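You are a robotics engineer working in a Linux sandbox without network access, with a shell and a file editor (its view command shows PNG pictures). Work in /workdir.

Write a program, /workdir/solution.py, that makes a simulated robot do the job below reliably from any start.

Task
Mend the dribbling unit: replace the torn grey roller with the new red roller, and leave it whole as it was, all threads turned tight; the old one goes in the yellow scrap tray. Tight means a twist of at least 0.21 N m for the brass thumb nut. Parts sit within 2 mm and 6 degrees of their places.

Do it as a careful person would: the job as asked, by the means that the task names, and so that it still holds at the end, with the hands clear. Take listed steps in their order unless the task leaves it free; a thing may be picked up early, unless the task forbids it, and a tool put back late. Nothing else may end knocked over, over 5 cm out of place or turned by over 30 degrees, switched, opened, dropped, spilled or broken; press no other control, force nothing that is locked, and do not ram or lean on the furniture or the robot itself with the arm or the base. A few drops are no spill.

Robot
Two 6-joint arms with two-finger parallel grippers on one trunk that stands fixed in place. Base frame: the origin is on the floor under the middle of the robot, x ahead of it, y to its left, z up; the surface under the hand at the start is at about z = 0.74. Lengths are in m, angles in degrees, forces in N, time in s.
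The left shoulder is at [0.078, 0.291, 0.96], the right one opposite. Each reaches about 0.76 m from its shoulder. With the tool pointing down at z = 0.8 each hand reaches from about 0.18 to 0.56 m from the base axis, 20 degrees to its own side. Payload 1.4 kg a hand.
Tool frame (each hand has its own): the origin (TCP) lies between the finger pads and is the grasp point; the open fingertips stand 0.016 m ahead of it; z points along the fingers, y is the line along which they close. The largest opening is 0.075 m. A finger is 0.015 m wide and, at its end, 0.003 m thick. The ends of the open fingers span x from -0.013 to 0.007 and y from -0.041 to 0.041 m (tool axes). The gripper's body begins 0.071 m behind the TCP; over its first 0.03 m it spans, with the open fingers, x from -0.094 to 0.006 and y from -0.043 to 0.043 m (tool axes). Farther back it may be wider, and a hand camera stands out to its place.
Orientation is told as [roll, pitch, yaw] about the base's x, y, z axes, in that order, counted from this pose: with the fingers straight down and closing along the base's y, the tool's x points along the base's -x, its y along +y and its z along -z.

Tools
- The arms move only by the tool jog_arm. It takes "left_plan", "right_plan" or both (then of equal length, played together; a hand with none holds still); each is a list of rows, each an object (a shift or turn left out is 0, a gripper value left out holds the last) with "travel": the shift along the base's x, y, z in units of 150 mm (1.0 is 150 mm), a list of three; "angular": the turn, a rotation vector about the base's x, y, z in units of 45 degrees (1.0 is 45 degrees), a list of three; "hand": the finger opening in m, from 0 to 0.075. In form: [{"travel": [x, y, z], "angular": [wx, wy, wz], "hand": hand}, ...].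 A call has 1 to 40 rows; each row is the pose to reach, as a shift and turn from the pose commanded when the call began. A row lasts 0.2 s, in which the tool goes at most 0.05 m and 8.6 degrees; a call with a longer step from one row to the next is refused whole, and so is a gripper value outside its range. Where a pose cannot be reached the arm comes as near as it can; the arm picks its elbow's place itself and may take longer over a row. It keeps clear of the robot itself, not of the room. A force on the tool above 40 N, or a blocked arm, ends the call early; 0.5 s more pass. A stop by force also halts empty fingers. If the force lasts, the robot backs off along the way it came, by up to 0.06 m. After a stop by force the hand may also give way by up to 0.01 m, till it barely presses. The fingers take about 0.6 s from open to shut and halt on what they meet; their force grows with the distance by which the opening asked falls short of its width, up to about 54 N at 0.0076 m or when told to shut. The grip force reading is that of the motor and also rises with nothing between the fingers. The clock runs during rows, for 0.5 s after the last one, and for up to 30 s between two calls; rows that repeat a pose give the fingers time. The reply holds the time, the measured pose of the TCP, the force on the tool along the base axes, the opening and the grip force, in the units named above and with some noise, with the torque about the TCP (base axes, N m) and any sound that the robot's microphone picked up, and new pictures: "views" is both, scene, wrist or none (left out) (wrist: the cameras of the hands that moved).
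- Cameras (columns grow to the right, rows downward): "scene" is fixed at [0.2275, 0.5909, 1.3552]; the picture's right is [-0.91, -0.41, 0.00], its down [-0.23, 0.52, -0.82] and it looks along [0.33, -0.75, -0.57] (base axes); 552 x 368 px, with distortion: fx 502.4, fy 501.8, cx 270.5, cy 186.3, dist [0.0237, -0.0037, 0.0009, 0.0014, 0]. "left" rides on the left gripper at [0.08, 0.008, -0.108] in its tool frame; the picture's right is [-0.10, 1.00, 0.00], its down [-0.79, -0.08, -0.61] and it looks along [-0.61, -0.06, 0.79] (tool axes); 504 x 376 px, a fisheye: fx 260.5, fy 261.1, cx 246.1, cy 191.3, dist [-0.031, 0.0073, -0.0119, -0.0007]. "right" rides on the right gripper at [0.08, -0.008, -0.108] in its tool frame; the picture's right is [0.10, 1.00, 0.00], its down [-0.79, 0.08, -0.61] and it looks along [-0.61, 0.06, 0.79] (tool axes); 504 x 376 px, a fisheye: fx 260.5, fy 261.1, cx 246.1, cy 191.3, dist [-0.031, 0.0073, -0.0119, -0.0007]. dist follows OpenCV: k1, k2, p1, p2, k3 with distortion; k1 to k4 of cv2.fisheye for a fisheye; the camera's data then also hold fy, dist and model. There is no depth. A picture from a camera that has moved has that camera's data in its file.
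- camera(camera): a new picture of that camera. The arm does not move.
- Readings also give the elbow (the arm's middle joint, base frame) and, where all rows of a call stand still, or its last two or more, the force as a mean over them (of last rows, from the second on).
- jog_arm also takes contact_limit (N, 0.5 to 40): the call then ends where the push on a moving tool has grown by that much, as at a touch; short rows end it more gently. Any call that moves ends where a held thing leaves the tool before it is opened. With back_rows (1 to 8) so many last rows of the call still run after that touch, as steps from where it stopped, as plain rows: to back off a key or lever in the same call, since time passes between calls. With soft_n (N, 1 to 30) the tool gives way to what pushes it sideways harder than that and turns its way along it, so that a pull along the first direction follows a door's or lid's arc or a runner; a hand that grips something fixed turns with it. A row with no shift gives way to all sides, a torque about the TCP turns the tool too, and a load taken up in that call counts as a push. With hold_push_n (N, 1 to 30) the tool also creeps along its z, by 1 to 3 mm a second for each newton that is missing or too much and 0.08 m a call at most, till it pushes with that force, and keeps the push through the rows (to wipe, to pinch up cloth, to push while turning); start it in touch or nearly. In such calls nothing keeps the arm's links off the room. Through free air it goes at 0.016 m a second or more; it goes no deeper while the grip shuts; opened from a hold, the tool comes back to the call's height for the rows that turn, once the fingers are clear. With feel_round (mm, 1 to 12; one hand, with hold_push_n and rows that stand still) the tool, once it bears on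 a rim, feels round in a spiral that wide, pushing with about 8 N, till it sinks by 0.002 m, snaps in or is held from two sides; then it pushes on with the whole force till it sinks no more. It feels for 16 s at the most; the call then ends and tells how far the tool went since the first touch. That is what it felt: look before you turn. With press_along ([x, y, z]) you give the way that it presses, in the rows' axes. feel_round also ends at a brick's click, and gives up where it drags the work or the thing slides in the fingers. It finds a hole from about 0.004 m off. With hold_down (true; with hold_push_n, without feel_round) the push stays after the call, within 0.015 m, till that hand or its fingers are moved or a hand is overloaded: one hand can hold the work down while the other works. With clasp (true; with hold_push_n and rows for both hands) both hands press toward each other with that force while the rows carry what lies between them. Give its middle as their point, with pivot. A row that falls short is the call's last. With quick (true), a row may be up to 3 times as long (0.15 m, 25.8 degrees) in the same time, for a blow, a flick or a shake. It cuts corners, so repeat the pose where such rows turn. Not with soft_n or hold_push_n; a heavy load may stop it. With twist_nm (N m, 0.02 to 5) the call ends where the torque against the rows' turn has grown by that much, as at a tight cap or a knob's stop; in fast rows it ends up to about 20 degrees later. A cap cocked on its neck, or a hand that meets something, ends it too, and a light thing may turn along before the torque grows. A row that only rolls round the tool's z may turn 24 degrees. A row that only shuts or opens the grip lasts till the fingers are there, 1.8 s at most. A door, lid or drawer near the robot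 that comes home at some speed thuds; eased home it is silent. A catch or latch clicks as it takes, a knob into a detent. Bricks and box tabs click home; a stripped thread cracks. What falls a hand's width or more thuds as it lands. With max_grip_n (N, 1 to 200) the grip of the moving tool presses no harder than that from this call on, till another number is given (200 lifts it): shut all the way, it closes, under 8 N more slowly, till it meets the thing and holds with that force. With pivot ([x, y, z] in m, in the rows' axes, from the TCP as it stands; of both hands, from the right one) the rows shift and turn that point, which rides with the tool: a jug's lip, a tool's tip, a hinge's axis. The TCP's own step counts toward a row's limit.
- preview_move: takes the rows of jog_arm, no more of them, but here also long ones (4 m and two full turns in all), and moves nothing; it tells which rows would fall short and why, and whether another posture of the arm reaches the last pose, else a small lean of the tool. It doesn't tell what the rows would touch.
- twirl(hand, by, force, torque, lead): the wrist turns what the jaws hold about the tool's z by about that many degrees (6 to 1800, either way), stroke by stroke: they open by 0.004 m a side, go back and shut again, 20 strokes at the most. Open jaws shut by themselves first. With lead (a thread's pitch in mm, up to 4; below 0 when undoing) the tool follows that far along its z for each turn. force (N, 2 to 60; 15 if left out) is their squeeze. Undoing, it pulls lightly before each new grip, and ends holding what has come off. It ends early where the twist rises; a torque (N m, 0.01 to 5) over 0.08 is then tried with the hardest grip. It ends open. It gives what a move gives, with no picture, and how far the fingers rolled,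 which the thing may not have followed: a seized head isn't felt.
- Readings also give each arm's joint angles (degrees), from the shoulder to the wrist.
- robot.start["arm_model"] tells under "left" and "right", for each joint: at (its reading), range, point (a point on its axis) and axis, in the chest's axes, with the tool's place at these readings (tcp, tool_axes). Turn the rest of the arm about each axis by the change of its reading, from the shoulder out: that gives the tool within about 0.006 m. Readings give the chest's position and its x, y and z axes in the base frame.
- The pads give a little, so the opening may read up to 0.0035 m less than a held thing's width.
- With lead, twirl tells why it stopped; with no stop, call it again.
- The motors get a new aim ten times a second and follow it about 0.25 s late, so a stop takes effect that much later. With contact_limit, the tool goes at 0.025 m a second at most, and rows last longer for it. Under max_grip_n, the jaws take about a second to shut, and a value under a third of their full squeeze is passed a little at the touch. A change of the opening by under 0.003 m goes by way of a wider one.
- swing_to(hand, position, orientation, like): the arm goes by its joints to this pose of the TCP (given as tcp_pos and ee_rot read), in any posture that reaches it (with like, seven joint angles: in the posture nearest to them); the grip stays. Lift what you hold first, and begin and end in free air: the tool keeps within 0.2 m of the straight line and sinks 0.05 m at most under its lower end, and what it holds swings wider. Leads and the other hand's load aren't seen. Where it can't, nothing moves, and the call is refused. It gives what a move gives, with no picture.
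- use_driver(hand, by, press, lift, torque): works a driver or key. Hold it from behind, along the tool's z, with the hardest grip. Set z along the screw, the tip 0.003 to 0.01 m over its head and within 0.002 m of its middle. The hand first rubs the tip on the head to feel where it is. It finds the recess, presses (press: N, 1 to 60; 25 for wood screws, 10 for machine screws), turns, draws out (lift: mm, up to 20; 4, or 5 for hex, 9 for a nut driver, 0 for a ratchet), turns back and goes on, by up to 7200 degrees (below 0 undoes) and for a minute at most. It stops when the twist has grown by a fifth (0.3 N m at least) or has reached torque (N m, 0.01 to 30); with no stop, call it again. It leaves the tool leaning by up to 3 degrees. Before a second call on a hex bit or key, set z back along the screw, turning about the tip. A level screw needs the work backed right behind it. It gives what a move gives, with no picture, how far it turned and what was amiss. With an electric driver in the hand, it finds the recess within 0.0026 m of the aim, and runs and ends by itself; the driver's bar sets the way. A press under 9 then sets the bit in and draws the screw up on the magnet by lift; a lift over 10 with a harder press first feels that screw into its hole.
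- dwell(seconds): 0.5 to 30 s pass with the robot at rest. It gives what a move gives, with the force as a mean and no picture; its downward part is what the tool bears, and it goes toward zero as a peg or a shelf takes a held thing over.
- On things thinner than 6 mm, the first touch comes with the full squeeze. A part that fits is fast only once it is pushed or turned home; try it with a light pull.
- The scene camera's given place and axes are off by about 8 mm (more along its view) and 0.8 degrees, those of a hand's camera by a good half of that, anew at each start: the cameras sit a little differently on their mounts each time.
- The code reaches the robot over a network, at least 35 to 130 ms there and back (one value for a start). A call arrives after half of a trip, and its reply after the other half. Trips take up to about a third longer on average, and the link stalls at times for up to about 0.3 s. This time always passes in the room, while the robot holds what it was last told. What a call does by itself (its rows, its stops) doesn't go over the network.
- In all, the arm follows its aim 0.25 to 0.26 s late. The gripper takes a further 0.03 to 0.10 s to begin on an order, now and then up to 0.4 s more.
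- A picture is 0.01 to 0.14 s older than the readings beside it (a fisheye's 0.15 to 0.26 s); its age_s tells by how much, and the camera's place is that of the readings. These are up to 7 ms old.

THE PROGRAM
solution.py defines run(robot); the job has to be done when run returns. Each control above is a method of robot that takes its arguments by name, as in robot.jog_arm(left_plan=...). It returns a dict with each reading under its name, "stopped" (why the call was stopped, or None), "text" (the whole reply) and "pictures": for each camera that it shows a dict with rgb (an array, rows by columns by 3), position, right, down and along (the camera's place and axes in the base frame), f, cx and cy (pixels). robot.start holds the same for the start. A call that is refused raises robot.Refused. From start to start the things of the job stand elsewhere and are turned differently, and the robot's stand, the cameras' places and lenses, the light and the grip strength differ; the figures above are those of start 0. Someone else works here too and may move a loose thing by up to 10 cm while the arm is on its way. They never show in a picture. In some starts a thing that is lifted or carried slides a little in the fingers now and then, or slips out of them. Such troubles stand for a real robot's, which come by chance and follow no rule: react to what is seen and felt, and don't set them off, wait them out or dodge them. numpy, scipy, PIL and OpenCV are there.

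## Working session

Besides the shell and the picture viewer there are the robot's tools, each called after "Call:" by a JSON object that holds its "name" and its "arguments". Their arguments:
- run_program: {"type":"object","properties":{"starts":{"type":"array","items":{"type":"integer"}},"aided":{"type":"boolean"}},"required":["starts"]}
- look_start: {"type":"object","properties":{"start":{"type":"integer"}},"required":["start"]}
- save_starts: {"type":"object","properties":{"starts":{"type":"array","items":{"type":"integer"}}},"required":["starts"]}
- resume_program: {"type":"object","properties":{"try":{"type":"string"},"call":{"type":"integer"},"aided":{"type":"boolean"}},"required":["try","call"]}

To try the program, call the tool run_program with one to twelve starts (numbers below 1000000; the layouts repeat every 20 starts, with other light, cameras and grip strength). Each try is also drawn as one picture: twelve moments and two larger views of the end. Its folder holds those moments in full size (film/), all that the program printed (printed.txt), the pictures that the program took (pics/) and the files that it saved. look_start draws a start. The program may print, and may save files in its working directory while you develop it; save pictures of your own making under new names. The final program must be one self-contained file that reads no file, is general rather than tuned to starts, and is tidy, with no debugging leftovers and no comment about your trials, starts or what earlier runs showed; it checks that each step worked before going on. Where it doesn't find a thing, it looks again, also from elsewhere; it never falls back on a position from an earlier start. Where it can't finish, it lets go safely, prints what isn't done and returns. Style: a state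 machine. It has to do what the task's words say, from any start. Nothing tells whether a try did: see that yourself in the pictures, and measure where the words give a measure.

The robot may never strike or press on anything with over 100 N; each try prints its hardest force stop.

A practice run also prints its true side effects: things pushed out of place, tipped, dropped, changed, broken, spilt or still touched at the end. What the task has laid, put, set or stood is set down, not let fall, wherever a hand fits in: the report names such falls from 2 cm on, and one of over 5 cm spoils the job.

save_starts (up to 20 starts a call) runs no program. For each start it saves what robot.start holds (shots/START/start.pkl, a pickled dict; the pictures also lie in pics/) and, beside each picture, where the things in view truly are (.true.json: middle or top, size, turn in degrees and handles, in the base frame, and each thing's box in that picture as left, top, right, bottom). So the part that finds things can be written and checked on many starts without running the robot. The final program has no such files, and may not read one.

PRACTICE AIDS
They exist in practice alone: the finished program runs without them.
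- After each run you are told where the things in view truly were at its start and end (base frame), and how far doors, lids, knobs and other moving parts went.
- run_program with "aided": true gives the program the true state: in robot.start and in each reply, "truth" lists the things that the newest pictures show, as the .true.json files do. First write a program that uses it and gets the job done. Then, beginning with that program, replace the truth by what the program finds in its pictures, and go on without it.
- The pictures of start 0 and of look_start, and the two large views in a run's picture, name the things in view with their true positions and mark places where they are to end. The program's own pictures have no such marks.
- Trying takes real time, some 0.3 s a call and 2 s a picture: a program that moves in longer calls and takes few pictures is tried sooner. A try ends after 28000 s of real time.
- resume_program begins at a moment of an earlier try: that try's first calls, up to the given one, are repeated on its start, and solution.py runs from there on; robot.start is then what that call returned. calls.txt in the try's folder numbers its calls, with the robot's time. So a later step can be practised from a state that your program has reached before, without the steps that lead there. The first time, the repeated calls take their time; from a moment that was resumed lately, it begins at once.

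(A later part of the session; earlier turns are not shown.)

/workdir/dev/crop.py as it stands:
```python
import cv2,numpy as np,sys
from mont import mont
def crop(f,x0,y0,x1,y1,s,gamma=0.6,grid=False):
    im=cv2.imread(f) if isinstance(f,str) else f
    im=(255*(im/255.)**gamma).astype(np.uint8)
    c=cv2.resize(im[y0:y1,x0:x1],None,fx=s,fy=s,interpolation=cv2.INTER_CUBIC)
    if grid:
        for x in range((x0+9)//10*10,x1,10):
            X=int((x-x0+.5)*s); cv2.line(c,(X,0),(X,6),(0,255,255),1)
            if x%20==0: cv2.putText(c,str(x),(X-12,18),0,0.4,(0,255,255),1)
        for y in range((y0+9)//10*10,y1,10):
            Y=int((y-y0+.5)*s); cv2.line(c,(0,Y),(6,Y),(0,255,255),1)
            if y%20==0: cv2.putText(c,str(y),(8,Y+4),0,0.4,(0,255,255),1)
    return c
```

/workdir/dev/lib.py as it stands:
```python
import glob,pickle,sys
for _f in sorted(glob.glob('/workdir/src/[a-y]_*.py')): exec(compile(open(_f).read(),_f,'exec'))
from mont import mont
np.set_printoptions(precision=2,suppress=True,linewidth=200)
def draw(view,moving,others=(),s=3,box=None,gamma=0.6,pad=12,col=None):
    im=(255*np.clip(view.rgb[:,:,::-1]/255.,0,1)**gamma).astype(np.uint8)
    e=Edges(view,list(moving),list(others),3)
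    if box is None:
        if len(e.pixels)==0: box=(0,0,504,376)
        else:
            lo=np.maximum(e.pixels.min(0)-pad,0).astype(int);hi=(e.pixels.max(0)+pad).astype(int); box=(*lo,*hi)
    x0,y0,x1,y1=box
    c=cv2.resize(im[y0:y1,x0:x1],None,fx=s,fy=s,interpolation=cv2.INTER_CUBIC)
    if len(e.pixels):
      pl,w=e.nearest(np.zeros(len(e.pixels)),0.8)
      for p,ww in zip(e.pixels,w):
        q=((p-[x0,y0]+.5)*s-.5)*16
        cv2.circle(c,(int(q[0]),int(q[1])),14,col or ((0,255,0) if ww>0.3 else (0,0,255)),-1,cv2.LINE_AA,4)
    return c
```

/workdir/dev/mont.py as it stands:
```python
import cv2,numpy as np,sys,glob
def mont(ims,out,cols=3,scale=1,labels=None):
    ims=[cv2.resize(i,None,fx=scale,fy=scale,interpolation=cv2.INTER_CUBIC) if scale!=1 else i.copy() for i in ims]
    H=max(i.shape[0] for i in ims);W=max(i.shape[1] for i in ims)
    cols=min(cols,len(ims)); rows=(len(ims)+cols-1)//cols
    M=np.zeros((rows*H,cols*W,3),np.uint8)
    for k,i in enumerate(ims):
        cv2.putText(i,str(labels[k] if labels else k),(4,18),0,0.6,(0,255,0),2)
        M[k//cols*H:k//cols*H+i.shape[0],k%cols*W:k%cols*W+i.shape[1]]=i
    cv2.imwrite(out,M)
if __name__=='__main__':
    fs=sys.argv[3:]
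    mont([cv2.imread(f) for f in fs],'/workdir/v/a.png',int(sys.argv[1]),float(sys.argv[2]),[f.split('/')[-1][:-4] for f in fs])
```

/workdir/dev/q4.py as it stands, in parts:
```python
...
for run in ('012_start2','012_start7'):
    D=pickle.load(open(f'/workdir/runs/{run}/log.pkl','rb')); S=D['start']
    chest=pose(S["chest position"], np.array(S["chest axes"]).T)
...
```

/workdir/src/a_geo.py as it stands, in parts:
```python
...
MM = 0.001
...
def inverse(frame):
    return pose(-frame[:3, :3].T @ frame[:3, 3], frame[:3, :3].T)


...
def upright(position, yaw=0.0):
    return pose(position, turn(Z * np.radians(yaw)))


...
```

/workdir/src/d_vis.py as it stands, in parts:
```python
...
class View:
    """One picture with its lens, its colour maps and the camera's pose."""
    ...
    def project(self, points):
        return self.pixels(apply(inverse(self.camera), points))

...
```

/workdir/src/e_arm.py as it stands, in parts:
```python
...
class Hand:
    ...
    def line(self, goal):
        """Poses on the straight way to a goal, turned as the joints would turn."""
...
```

View /workdir/v/a.png

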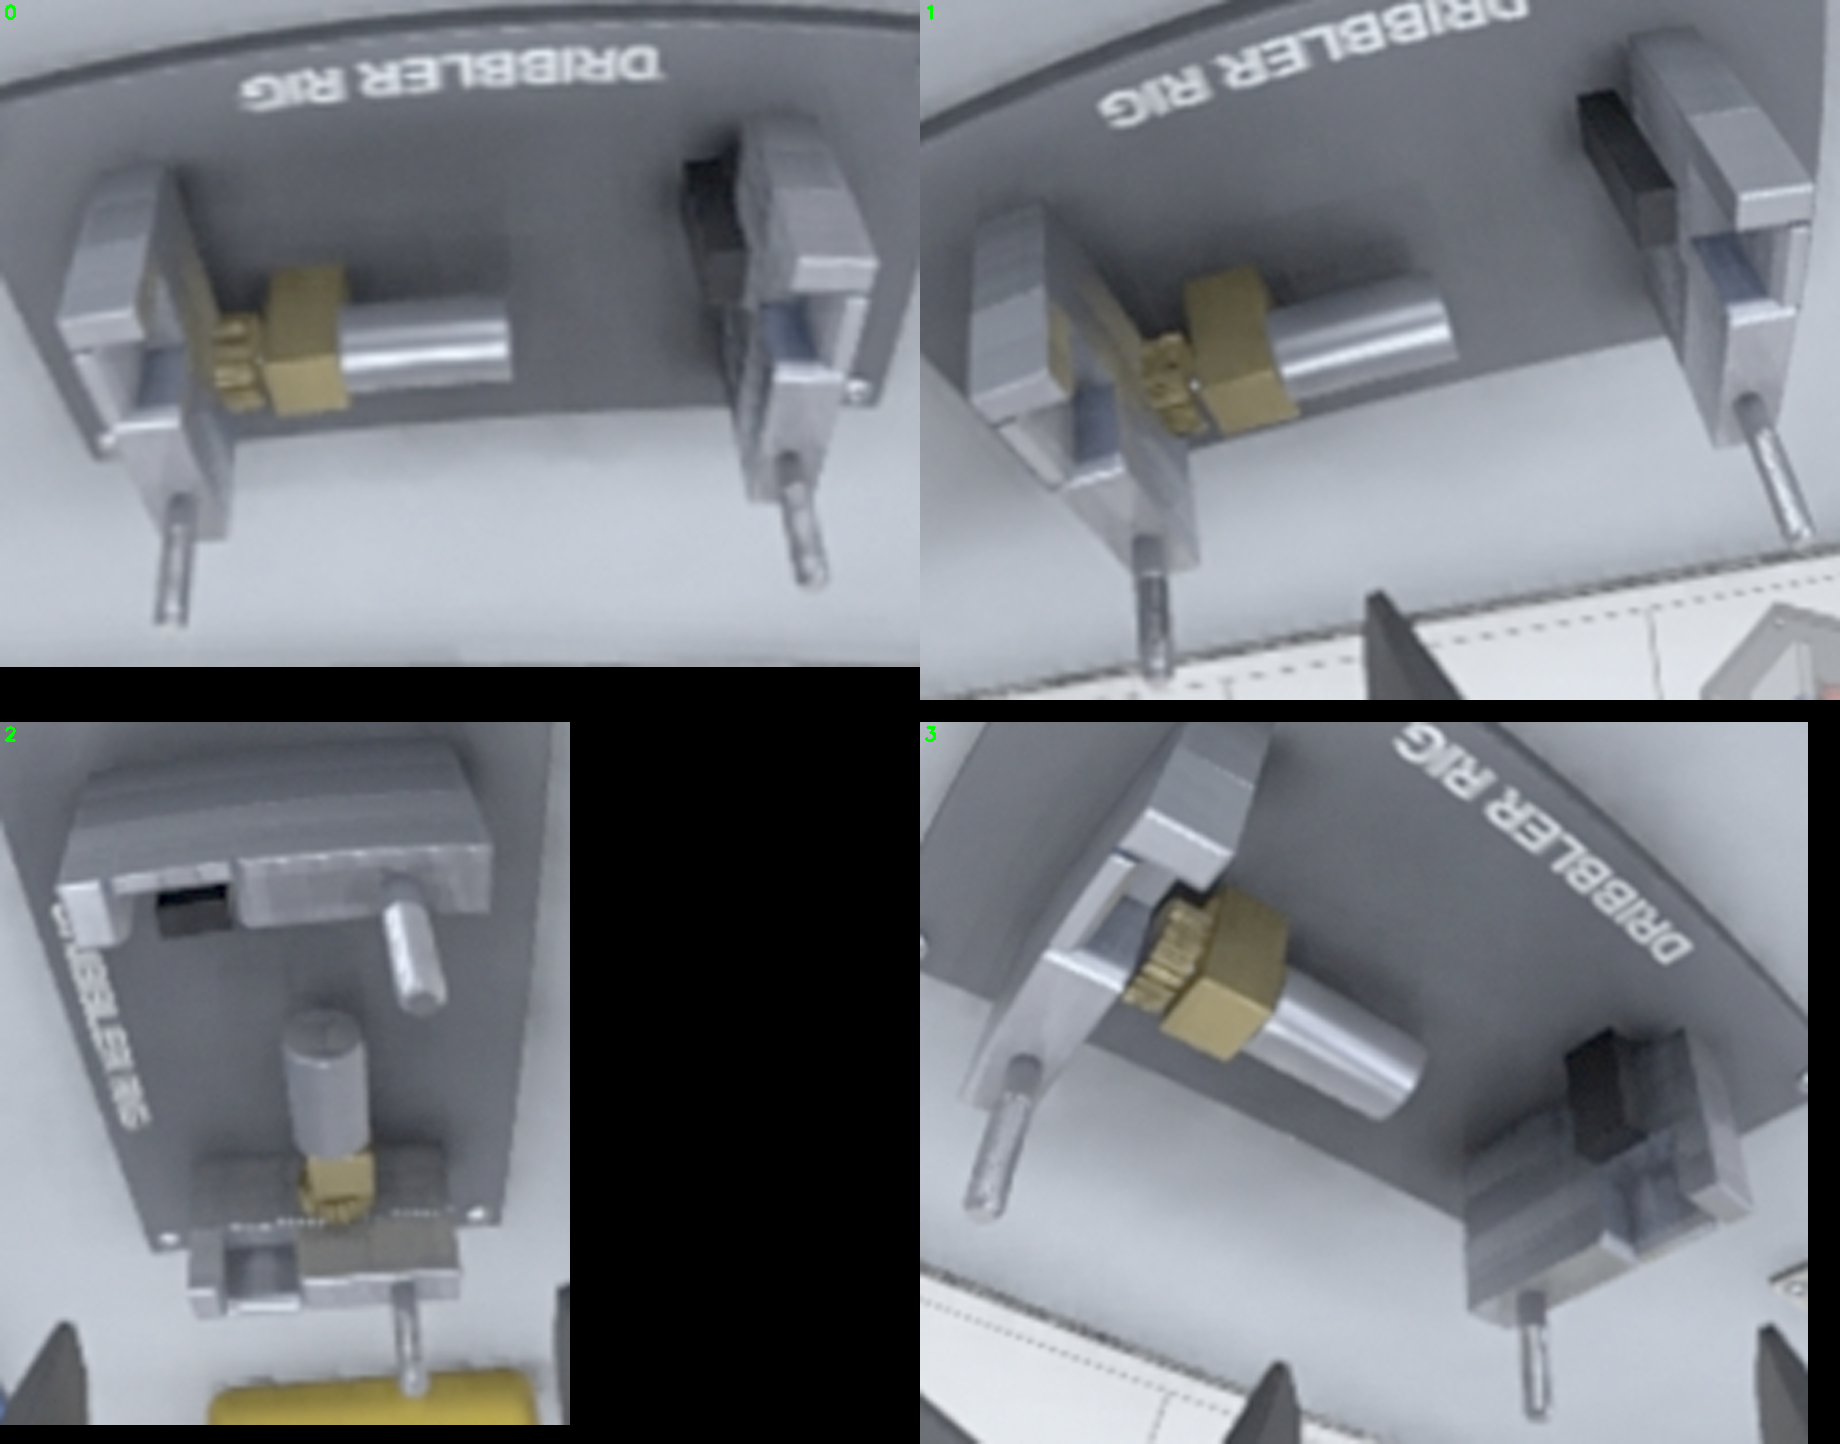

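View /workdir/v/b.png

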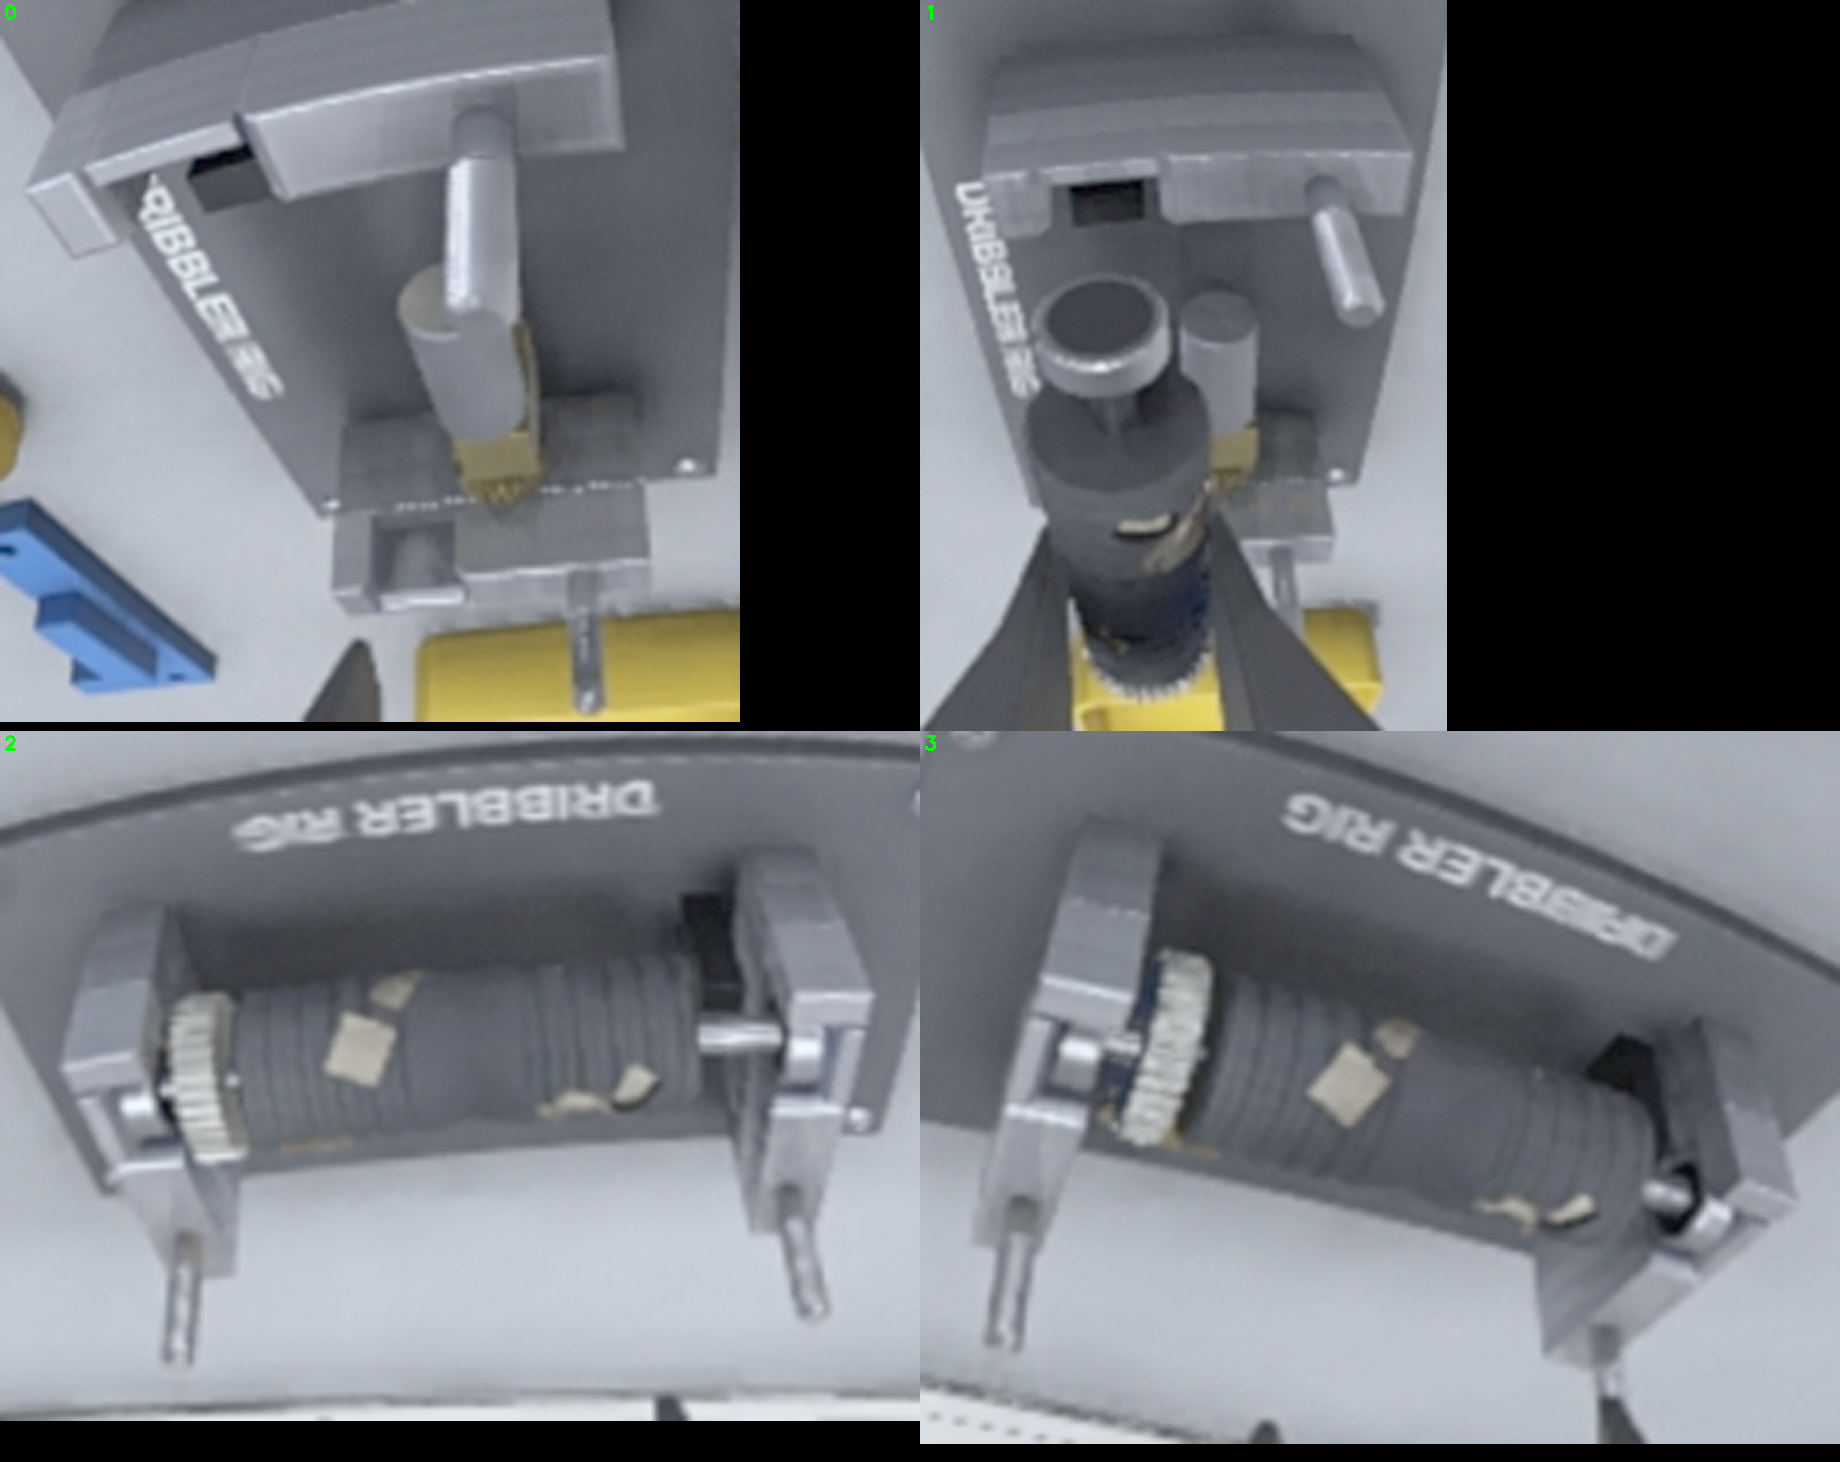

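```bash
cd /workdir/dev; cat ba.py; cat ba2.py | head -40; python3 - <<'EOF'
from lib import *
D=pickle.load(open('/workdir/runs/014_start7/log.pkl','rb'))
for i,l in enumerate(D['log']): print(i,l['hand'],l['tag'])
S=pickle.load(open('/workdir/shots/7/start.pkl','rb'))
import json
print(open(glob.glob('/workdir/shots/7/pics/*scene.true.json')[0]).read()[:2500])
EOF
```

```text
from lib import *
def tool_of(r,h): return pose(r[h+'_tcp_pos'],Rotation.from_euler('xyz',r[h+'_ee_rot'],degrees=True).as_matrix()@FINGERS_DOWN)
def bundle(obs,D,free,widths=(2,1.5,1.2,1,0.8,0.8),sig=3.0):
    """obs: list of dict(view, model(fn of dims), T, others, basis, about, [u])"""
    D=dict(D); D0=dict(D); K=len(free)
    for w in widths:
        H=np.eye(K)/sig**2; g=np.array([(D0[k]-D[k]) for k in free])/sig**2; back=[]; cache={}
        for o in obs:
            o.setdefault('u',np.zeros(len(o['basis'])))
            key=o['model']
            if key not in cache: cache[key]=[key(D)]+[key({**D,k:D[k]+1e-4}) for k in free]
            ms=cache[key]; v=o['view']
            T=nudged(np.eye(4),o['u']@o['basis'],o['about'])@o['T']; o['Tf']=T
            e=Edges(v,[(ms[0],T)],o['others'],5)
            eye=(inverse(T)@v.camera)[:3,3]
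            Jd=[]
            n0=len(ms[0].edge_points(eye)[0])
            for m in ms[1:]:
                P=m.edge_points(eye)[0]
                if len(P)!=n0: print('topology',free[len(Jd)]); Jd.append(np.zeros(len(e.points))); continue
                Jd.append(((v.project(apply(T,P[e.index]))-e.pixels)*e.normals).sum(1)/1e-4)
            Jd=np.array(Jd).T; Ju=e.rates(o['basis'],o['about'])
            pl,wo=e.nearest(np.zeros(len(Jd)),w); W=wo*e.weights; o['match']=W.sum()/e.weights.sum()
            A=(Ju.T*W)@Ju+np.eye(Ju.shape[1]); B=(Ju.T*W)@Jd; a=(Ju.T*W)@pl-o['u']; Ai=np.linalg.inv(A)
            H+=(Jd.T*W)@Jd-B.T@Ai@B; g+=(Jd.T*W)@pl-B.T@Ai@a; back.append((Ai,B,a))
        dd=np.linalg.solve(H,g)
        for k,x in zip(free,dd): D[k]+=x
        for o,(Ai,B,a) in zip(obs,back): o['u']=o['u']+Ai@(a-B@dd)
        print(w,np.mean([o['match'] for o in obs]).round(3))
    sd=np.sqrt(np.diag(np.linalg.inv(H)))
    print(', '.join(f'{k}={D[k]:.2f}({s:.2f})' for k,s in zip(free,sd)))
    return D
from ba import *
from ba1 import D,model,fingers
L=[l for l in pickle.load(open('../runs/003_start2/log.pkl','rb')) if l['cam']=='left']
D.update(nz0=61.5,nz1=71,rz=68.5)
U=pose([0.49,0.05,0.74]); obs=[]
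for l in L:
    v=View(l['pic']); tool=tool_of(l['read'],'left'); oth=[(fingers(0.075),tool)]; B=freedom((8,8,8),(3,3,3))
    f=Fit(v,[(model(D),U)],oth,B,tool[:3,3],(24,12,6,3,3))
    obs.append(dict(view=v,model=model,T=U,others=oth,basis=B,about=tool[:3,3],u=f.amounts))
D=bundle(obs,D,[k for k in D if k not in('az','nx')],(2,2,1.5,1.5,1.2,1.2,1,0.8,0.8))
for o in obs: print(o['u']*[8,8,8,3,3,3])
mont([draw(o['view'],[(model(D),o['Tf'])],o['others'],3) for o in [obs[i] for i in (2,3,6,8)]],'../v/a.png',2)
0 left cal
1 right cal
2 left 
3 left 
4 left 
5 left nut in hand
6 left put
7 left 
8 left 
9 left 
10 left nut in hand
11 left put
12 left bridge
13 left bridge gripped
14 left bridge in hand
15 left put
16 left roller in
17 left roller in
18 left roller in
19 left roller in
20 left roller gripped
21 left roller in hand
22 left put
23 left bare
24 left bare
25 left bare
26 left bare
27 left bare
28 left bare
{"time_s": 0.0, "things": [{"name": "new red roller", "centre": [0.404, 0.235, 0.753], "size": [0.108, 0.026, 0.026], "yaw": -74.0, "tilt": 0, "foot_top_z": [0.74, 0.766], "box": [259, 283, 276, 342]}, {"name": "blue clamp bridge", "centre": [0.541, 0.1, 0.797], "size": [0.12, 0.056, 0.022], "yaw": -90.0, "tilt": 0, "foot_top_z": [0.786, 0.808], "box": [202, 201, 252, 251]}, {"name": "brass thumb nut", "centre": [0.557, 0.152, 0.803], "size": [0.028, 0.027, 0.014], "yaw": -90.0, "tilt": 0, "foot_top_z": [0.796, 0.81], "box": [201, 229, 216, 243]}, {"name": "brass thumb nut", "centre": [0.557, 0.048, 0.803], "size": [0.028, 0.027, 0.014], "yaw": -90.0, "tilt": 0, "foot_top_z": [0.796, 0.81], "box": [224, 193, 237, 206]}, {"name": "torn grey roller", "centre": [0.526, 0.1, 0.778], "size": [0.108, 0.026, 0.026], "yaw": -90.0, "tilt": 0, "foot_top_z": [0.765, 0.791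], "box": [223, 210, 249, 246]}, {"name": "yellow scrap tray", "top": [0.55, -0.16, 0.744], "size": [0.16, 0.11], "yaw": -90.0}, {"name": "sponge", "centre": [0.29, 0.32, 0.756], "corners": [[0.32, 0.365, 0.743], [0.26, 0.365, 0.743], [0.26, 0.275, 0.757], [0.32, 0.275, 0.743]], "top_z": 0.772, "box": [293, 342, 340, 376]}, {"name": "yellow scrap tray", "centre": [0.55, -0.16, 0.757], "size": [0.17, 0.12, 0.035], "yaw": -90.0, "tilt": 0, "foot_top_z": [0.74, 0.775], "box": [234, 125, 301, 186]}, {"name": "orange ball", "centre": [0.54, 0.45, 0.765], "size": [0.043, 0.043, 0.043], "yaw": -90.0, "tilt": 0, "foot_top_z": [0.744, 0.787]}]}
```

```bash
cd /workdir/dev; cat >> lib.py <<'EOF'
def load(run):
    D=pickle.load(open(f'/workdir/runs/{run}/log.pkl','rb'))
    for l in D['log']:
        v=View(l['pic']); v.camera=l['camera']; l['view']=v; l['tool']=l['camera']@inverse(l['mount'])
    return D
def ortho(view,origin,u,v,ur,vr,s=8,gamma=0.7,step=5):
    us=np.arange(ur[0],ur[1],1/s); vs=np.arange(vr[0],vr[1],1/s)
    P=origin+us[None,:,None]*u*MM+vs[:,None,None]*v*MM
    px=view.project(P).astype(np.float32)
    im=cv2.remap((255*np.clip(view.rgb[:,:,::-1]/255.,0,1)**gamma).astype(np.uint8),px[...,0],px[...,1],cv2.INTER_CUBIC)
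    for a in range(int(np.ceil(ur[0]/step))*step,int(ur[1]),step):
        x=int((a-ur[0])*s); cv2.line(im,(x,im.shape[0]-8),(x,im.shape[0]),(0,255,255),1)
        if a%(2*step)==0: cv2.putText(im,str(a),(x-10,im.shape[0]-10),0,0.4,(0,255,255),1)
        for b in range(int(np.ceil(vr[0]/step))*step,int(vr[1]),step): cv2.circle(im,(x,int((b-vr[0])*s)),1,(0,0,255),-1)
    for b in range(int(np.ceil(vr[0]/step))*step,int(vr[1]),step):
        if b%(2*step)==0: cv2.putText(im,str(b),(2,int((b-vr[0])*s)+4),0,0.4,(0,255,255),1)
    return im
EOF
cat > q6.py <<'EOF'
from lib import *
L=load('014_start7')['log']; o=np.array([0.54,0.10,0.74])
ims=[]
for i in (23,24,25,26,27,16):
    ims.append(ortho(L[i]['view'],o+Z*0.046,Y,X,(-70,70),(-35,35),6.5))
mont(ims,'../v/a.png',2)
EOF
python3 q6.py
```

```text
(no output)
```

View /workdir/v/a.png

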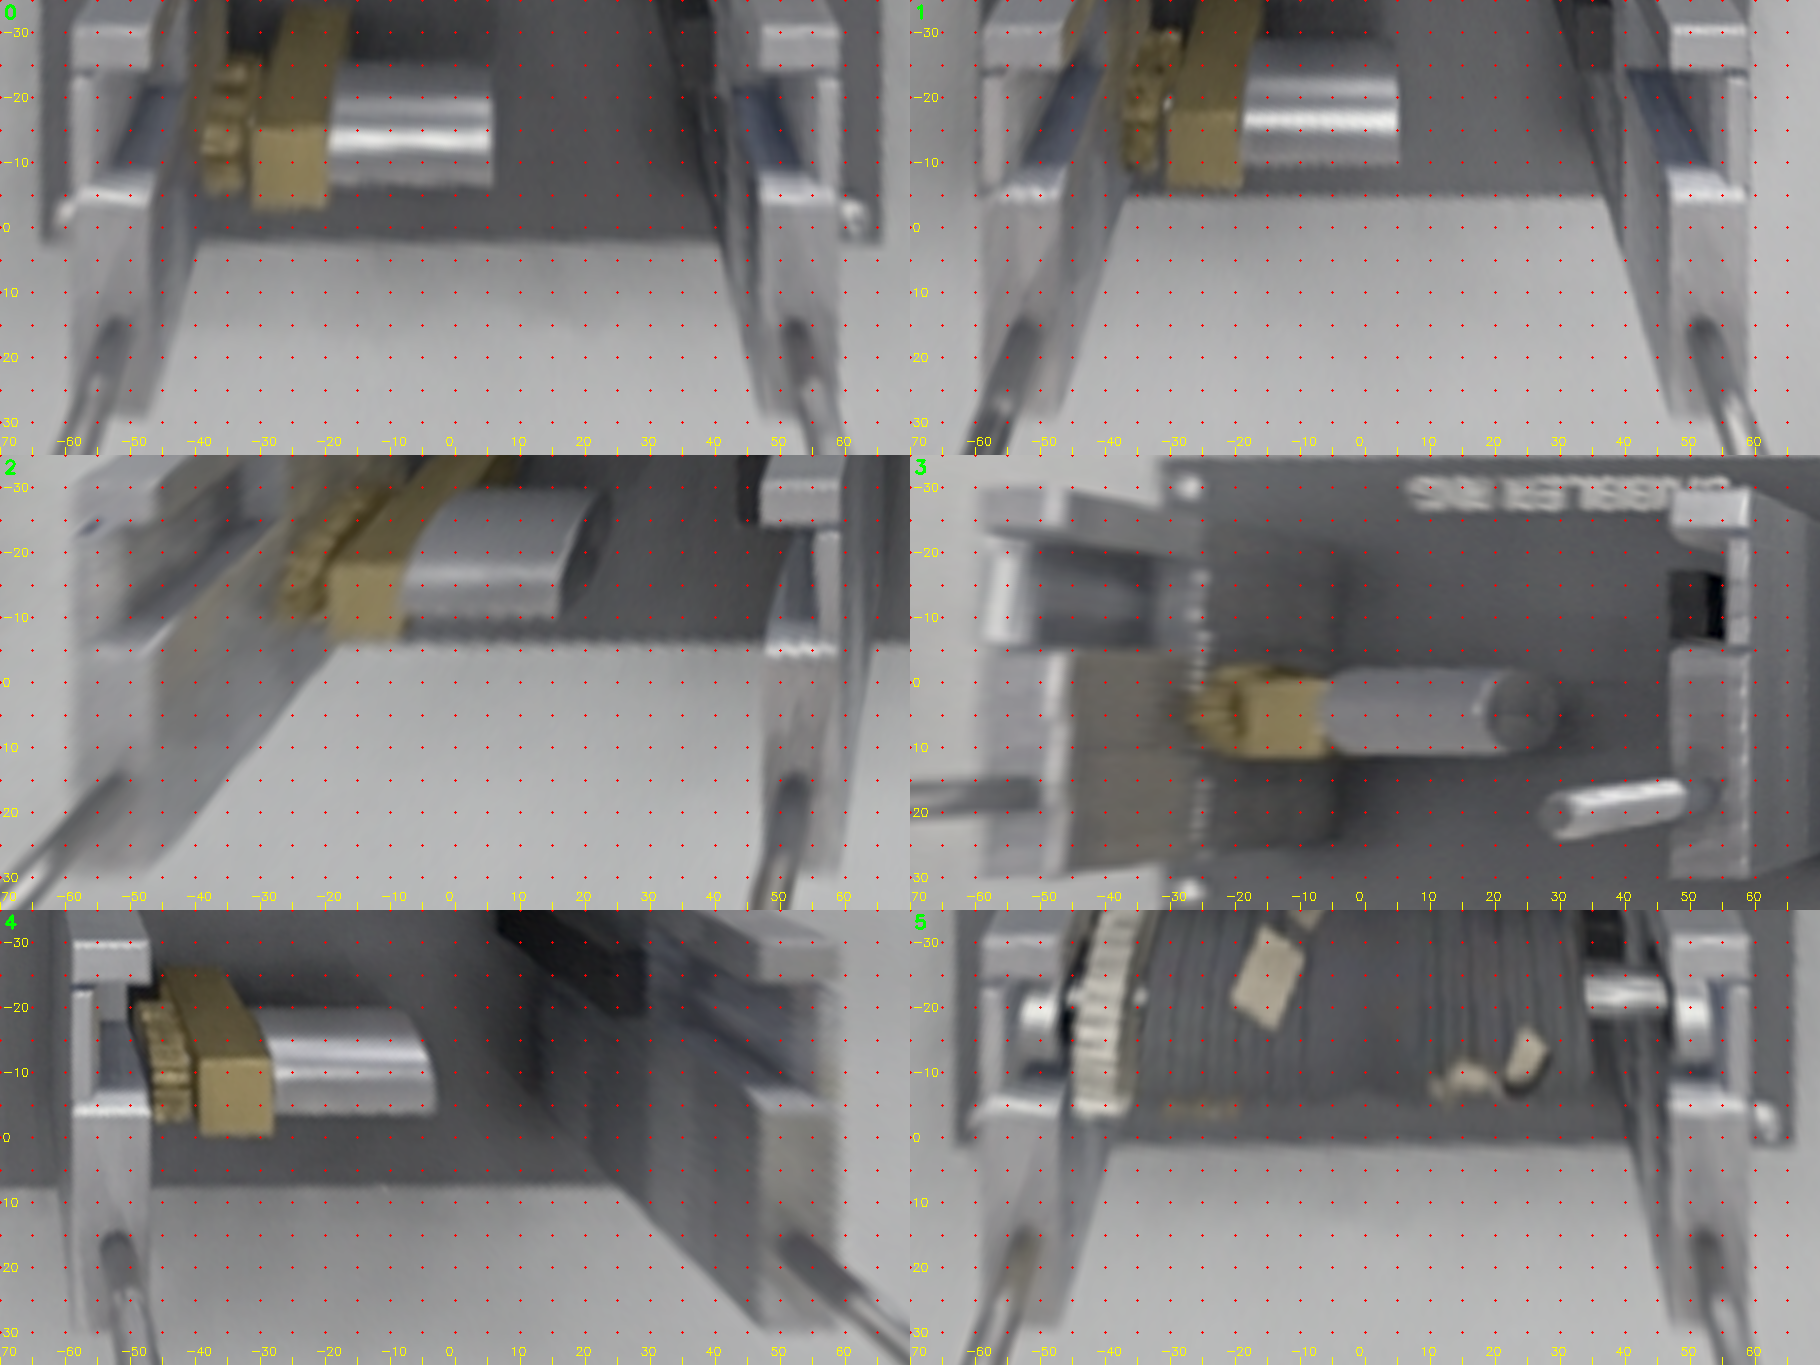

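```bash
cd /workdir/dev; cat > q7.py <<'EOF'
from lib import *
L=load('014_start7')['log']; o=np.array([0.54,0.10,0.74])
def frame(c,yaw): return upright(c,yaw+90)
ims=[]
R=frame([0.404,0.235,0.753],-74)
ims.append(ortho(L[6]['view'],R[:3,3],R[:3,1],R[:3,0],(-70,70),(-25,25),6.5))
ims.append(ortho(L[27]['view'],R[:3,3],R[:3,1],R[:3,0],(-70,70),(-25,25),6.5))
L2=load('014_start2')['log']
R=frame([0.512,0.177,0.753],9)
for i in (2,3): ims.append(ortho(L2[i]['view'],R[:3,3],R[:3,1],R[:3,0],(-70,70),(-25,25),6.5))
ims.append(ortho(L[15]['view'],np.array([0.391+0.016,-0.021,0.75]),Y,X,(-70,70),(-50,20),6.5))
ims.append(ortho(L[14]['view'],np.array([0.539+0.016,0.101,0.833]),Y,X,(-70,70),(-50,20),6.5))
mont(ims,'../v/a.png',2)
from crop import crop
P='/workdir/runs/014_start7/pics/'
mont([crop(P+'087_left.png',210,0,480,140,4),crop(P+'079_left.png',210,90,300,210,5),crop(P+'157_left.png',210,90,300,210,5),crop(P+'235_left.png',360,0,490,110,5)],'../v/b.png',2)
EOF
python3 q7.py
```

```text
(no output)
```

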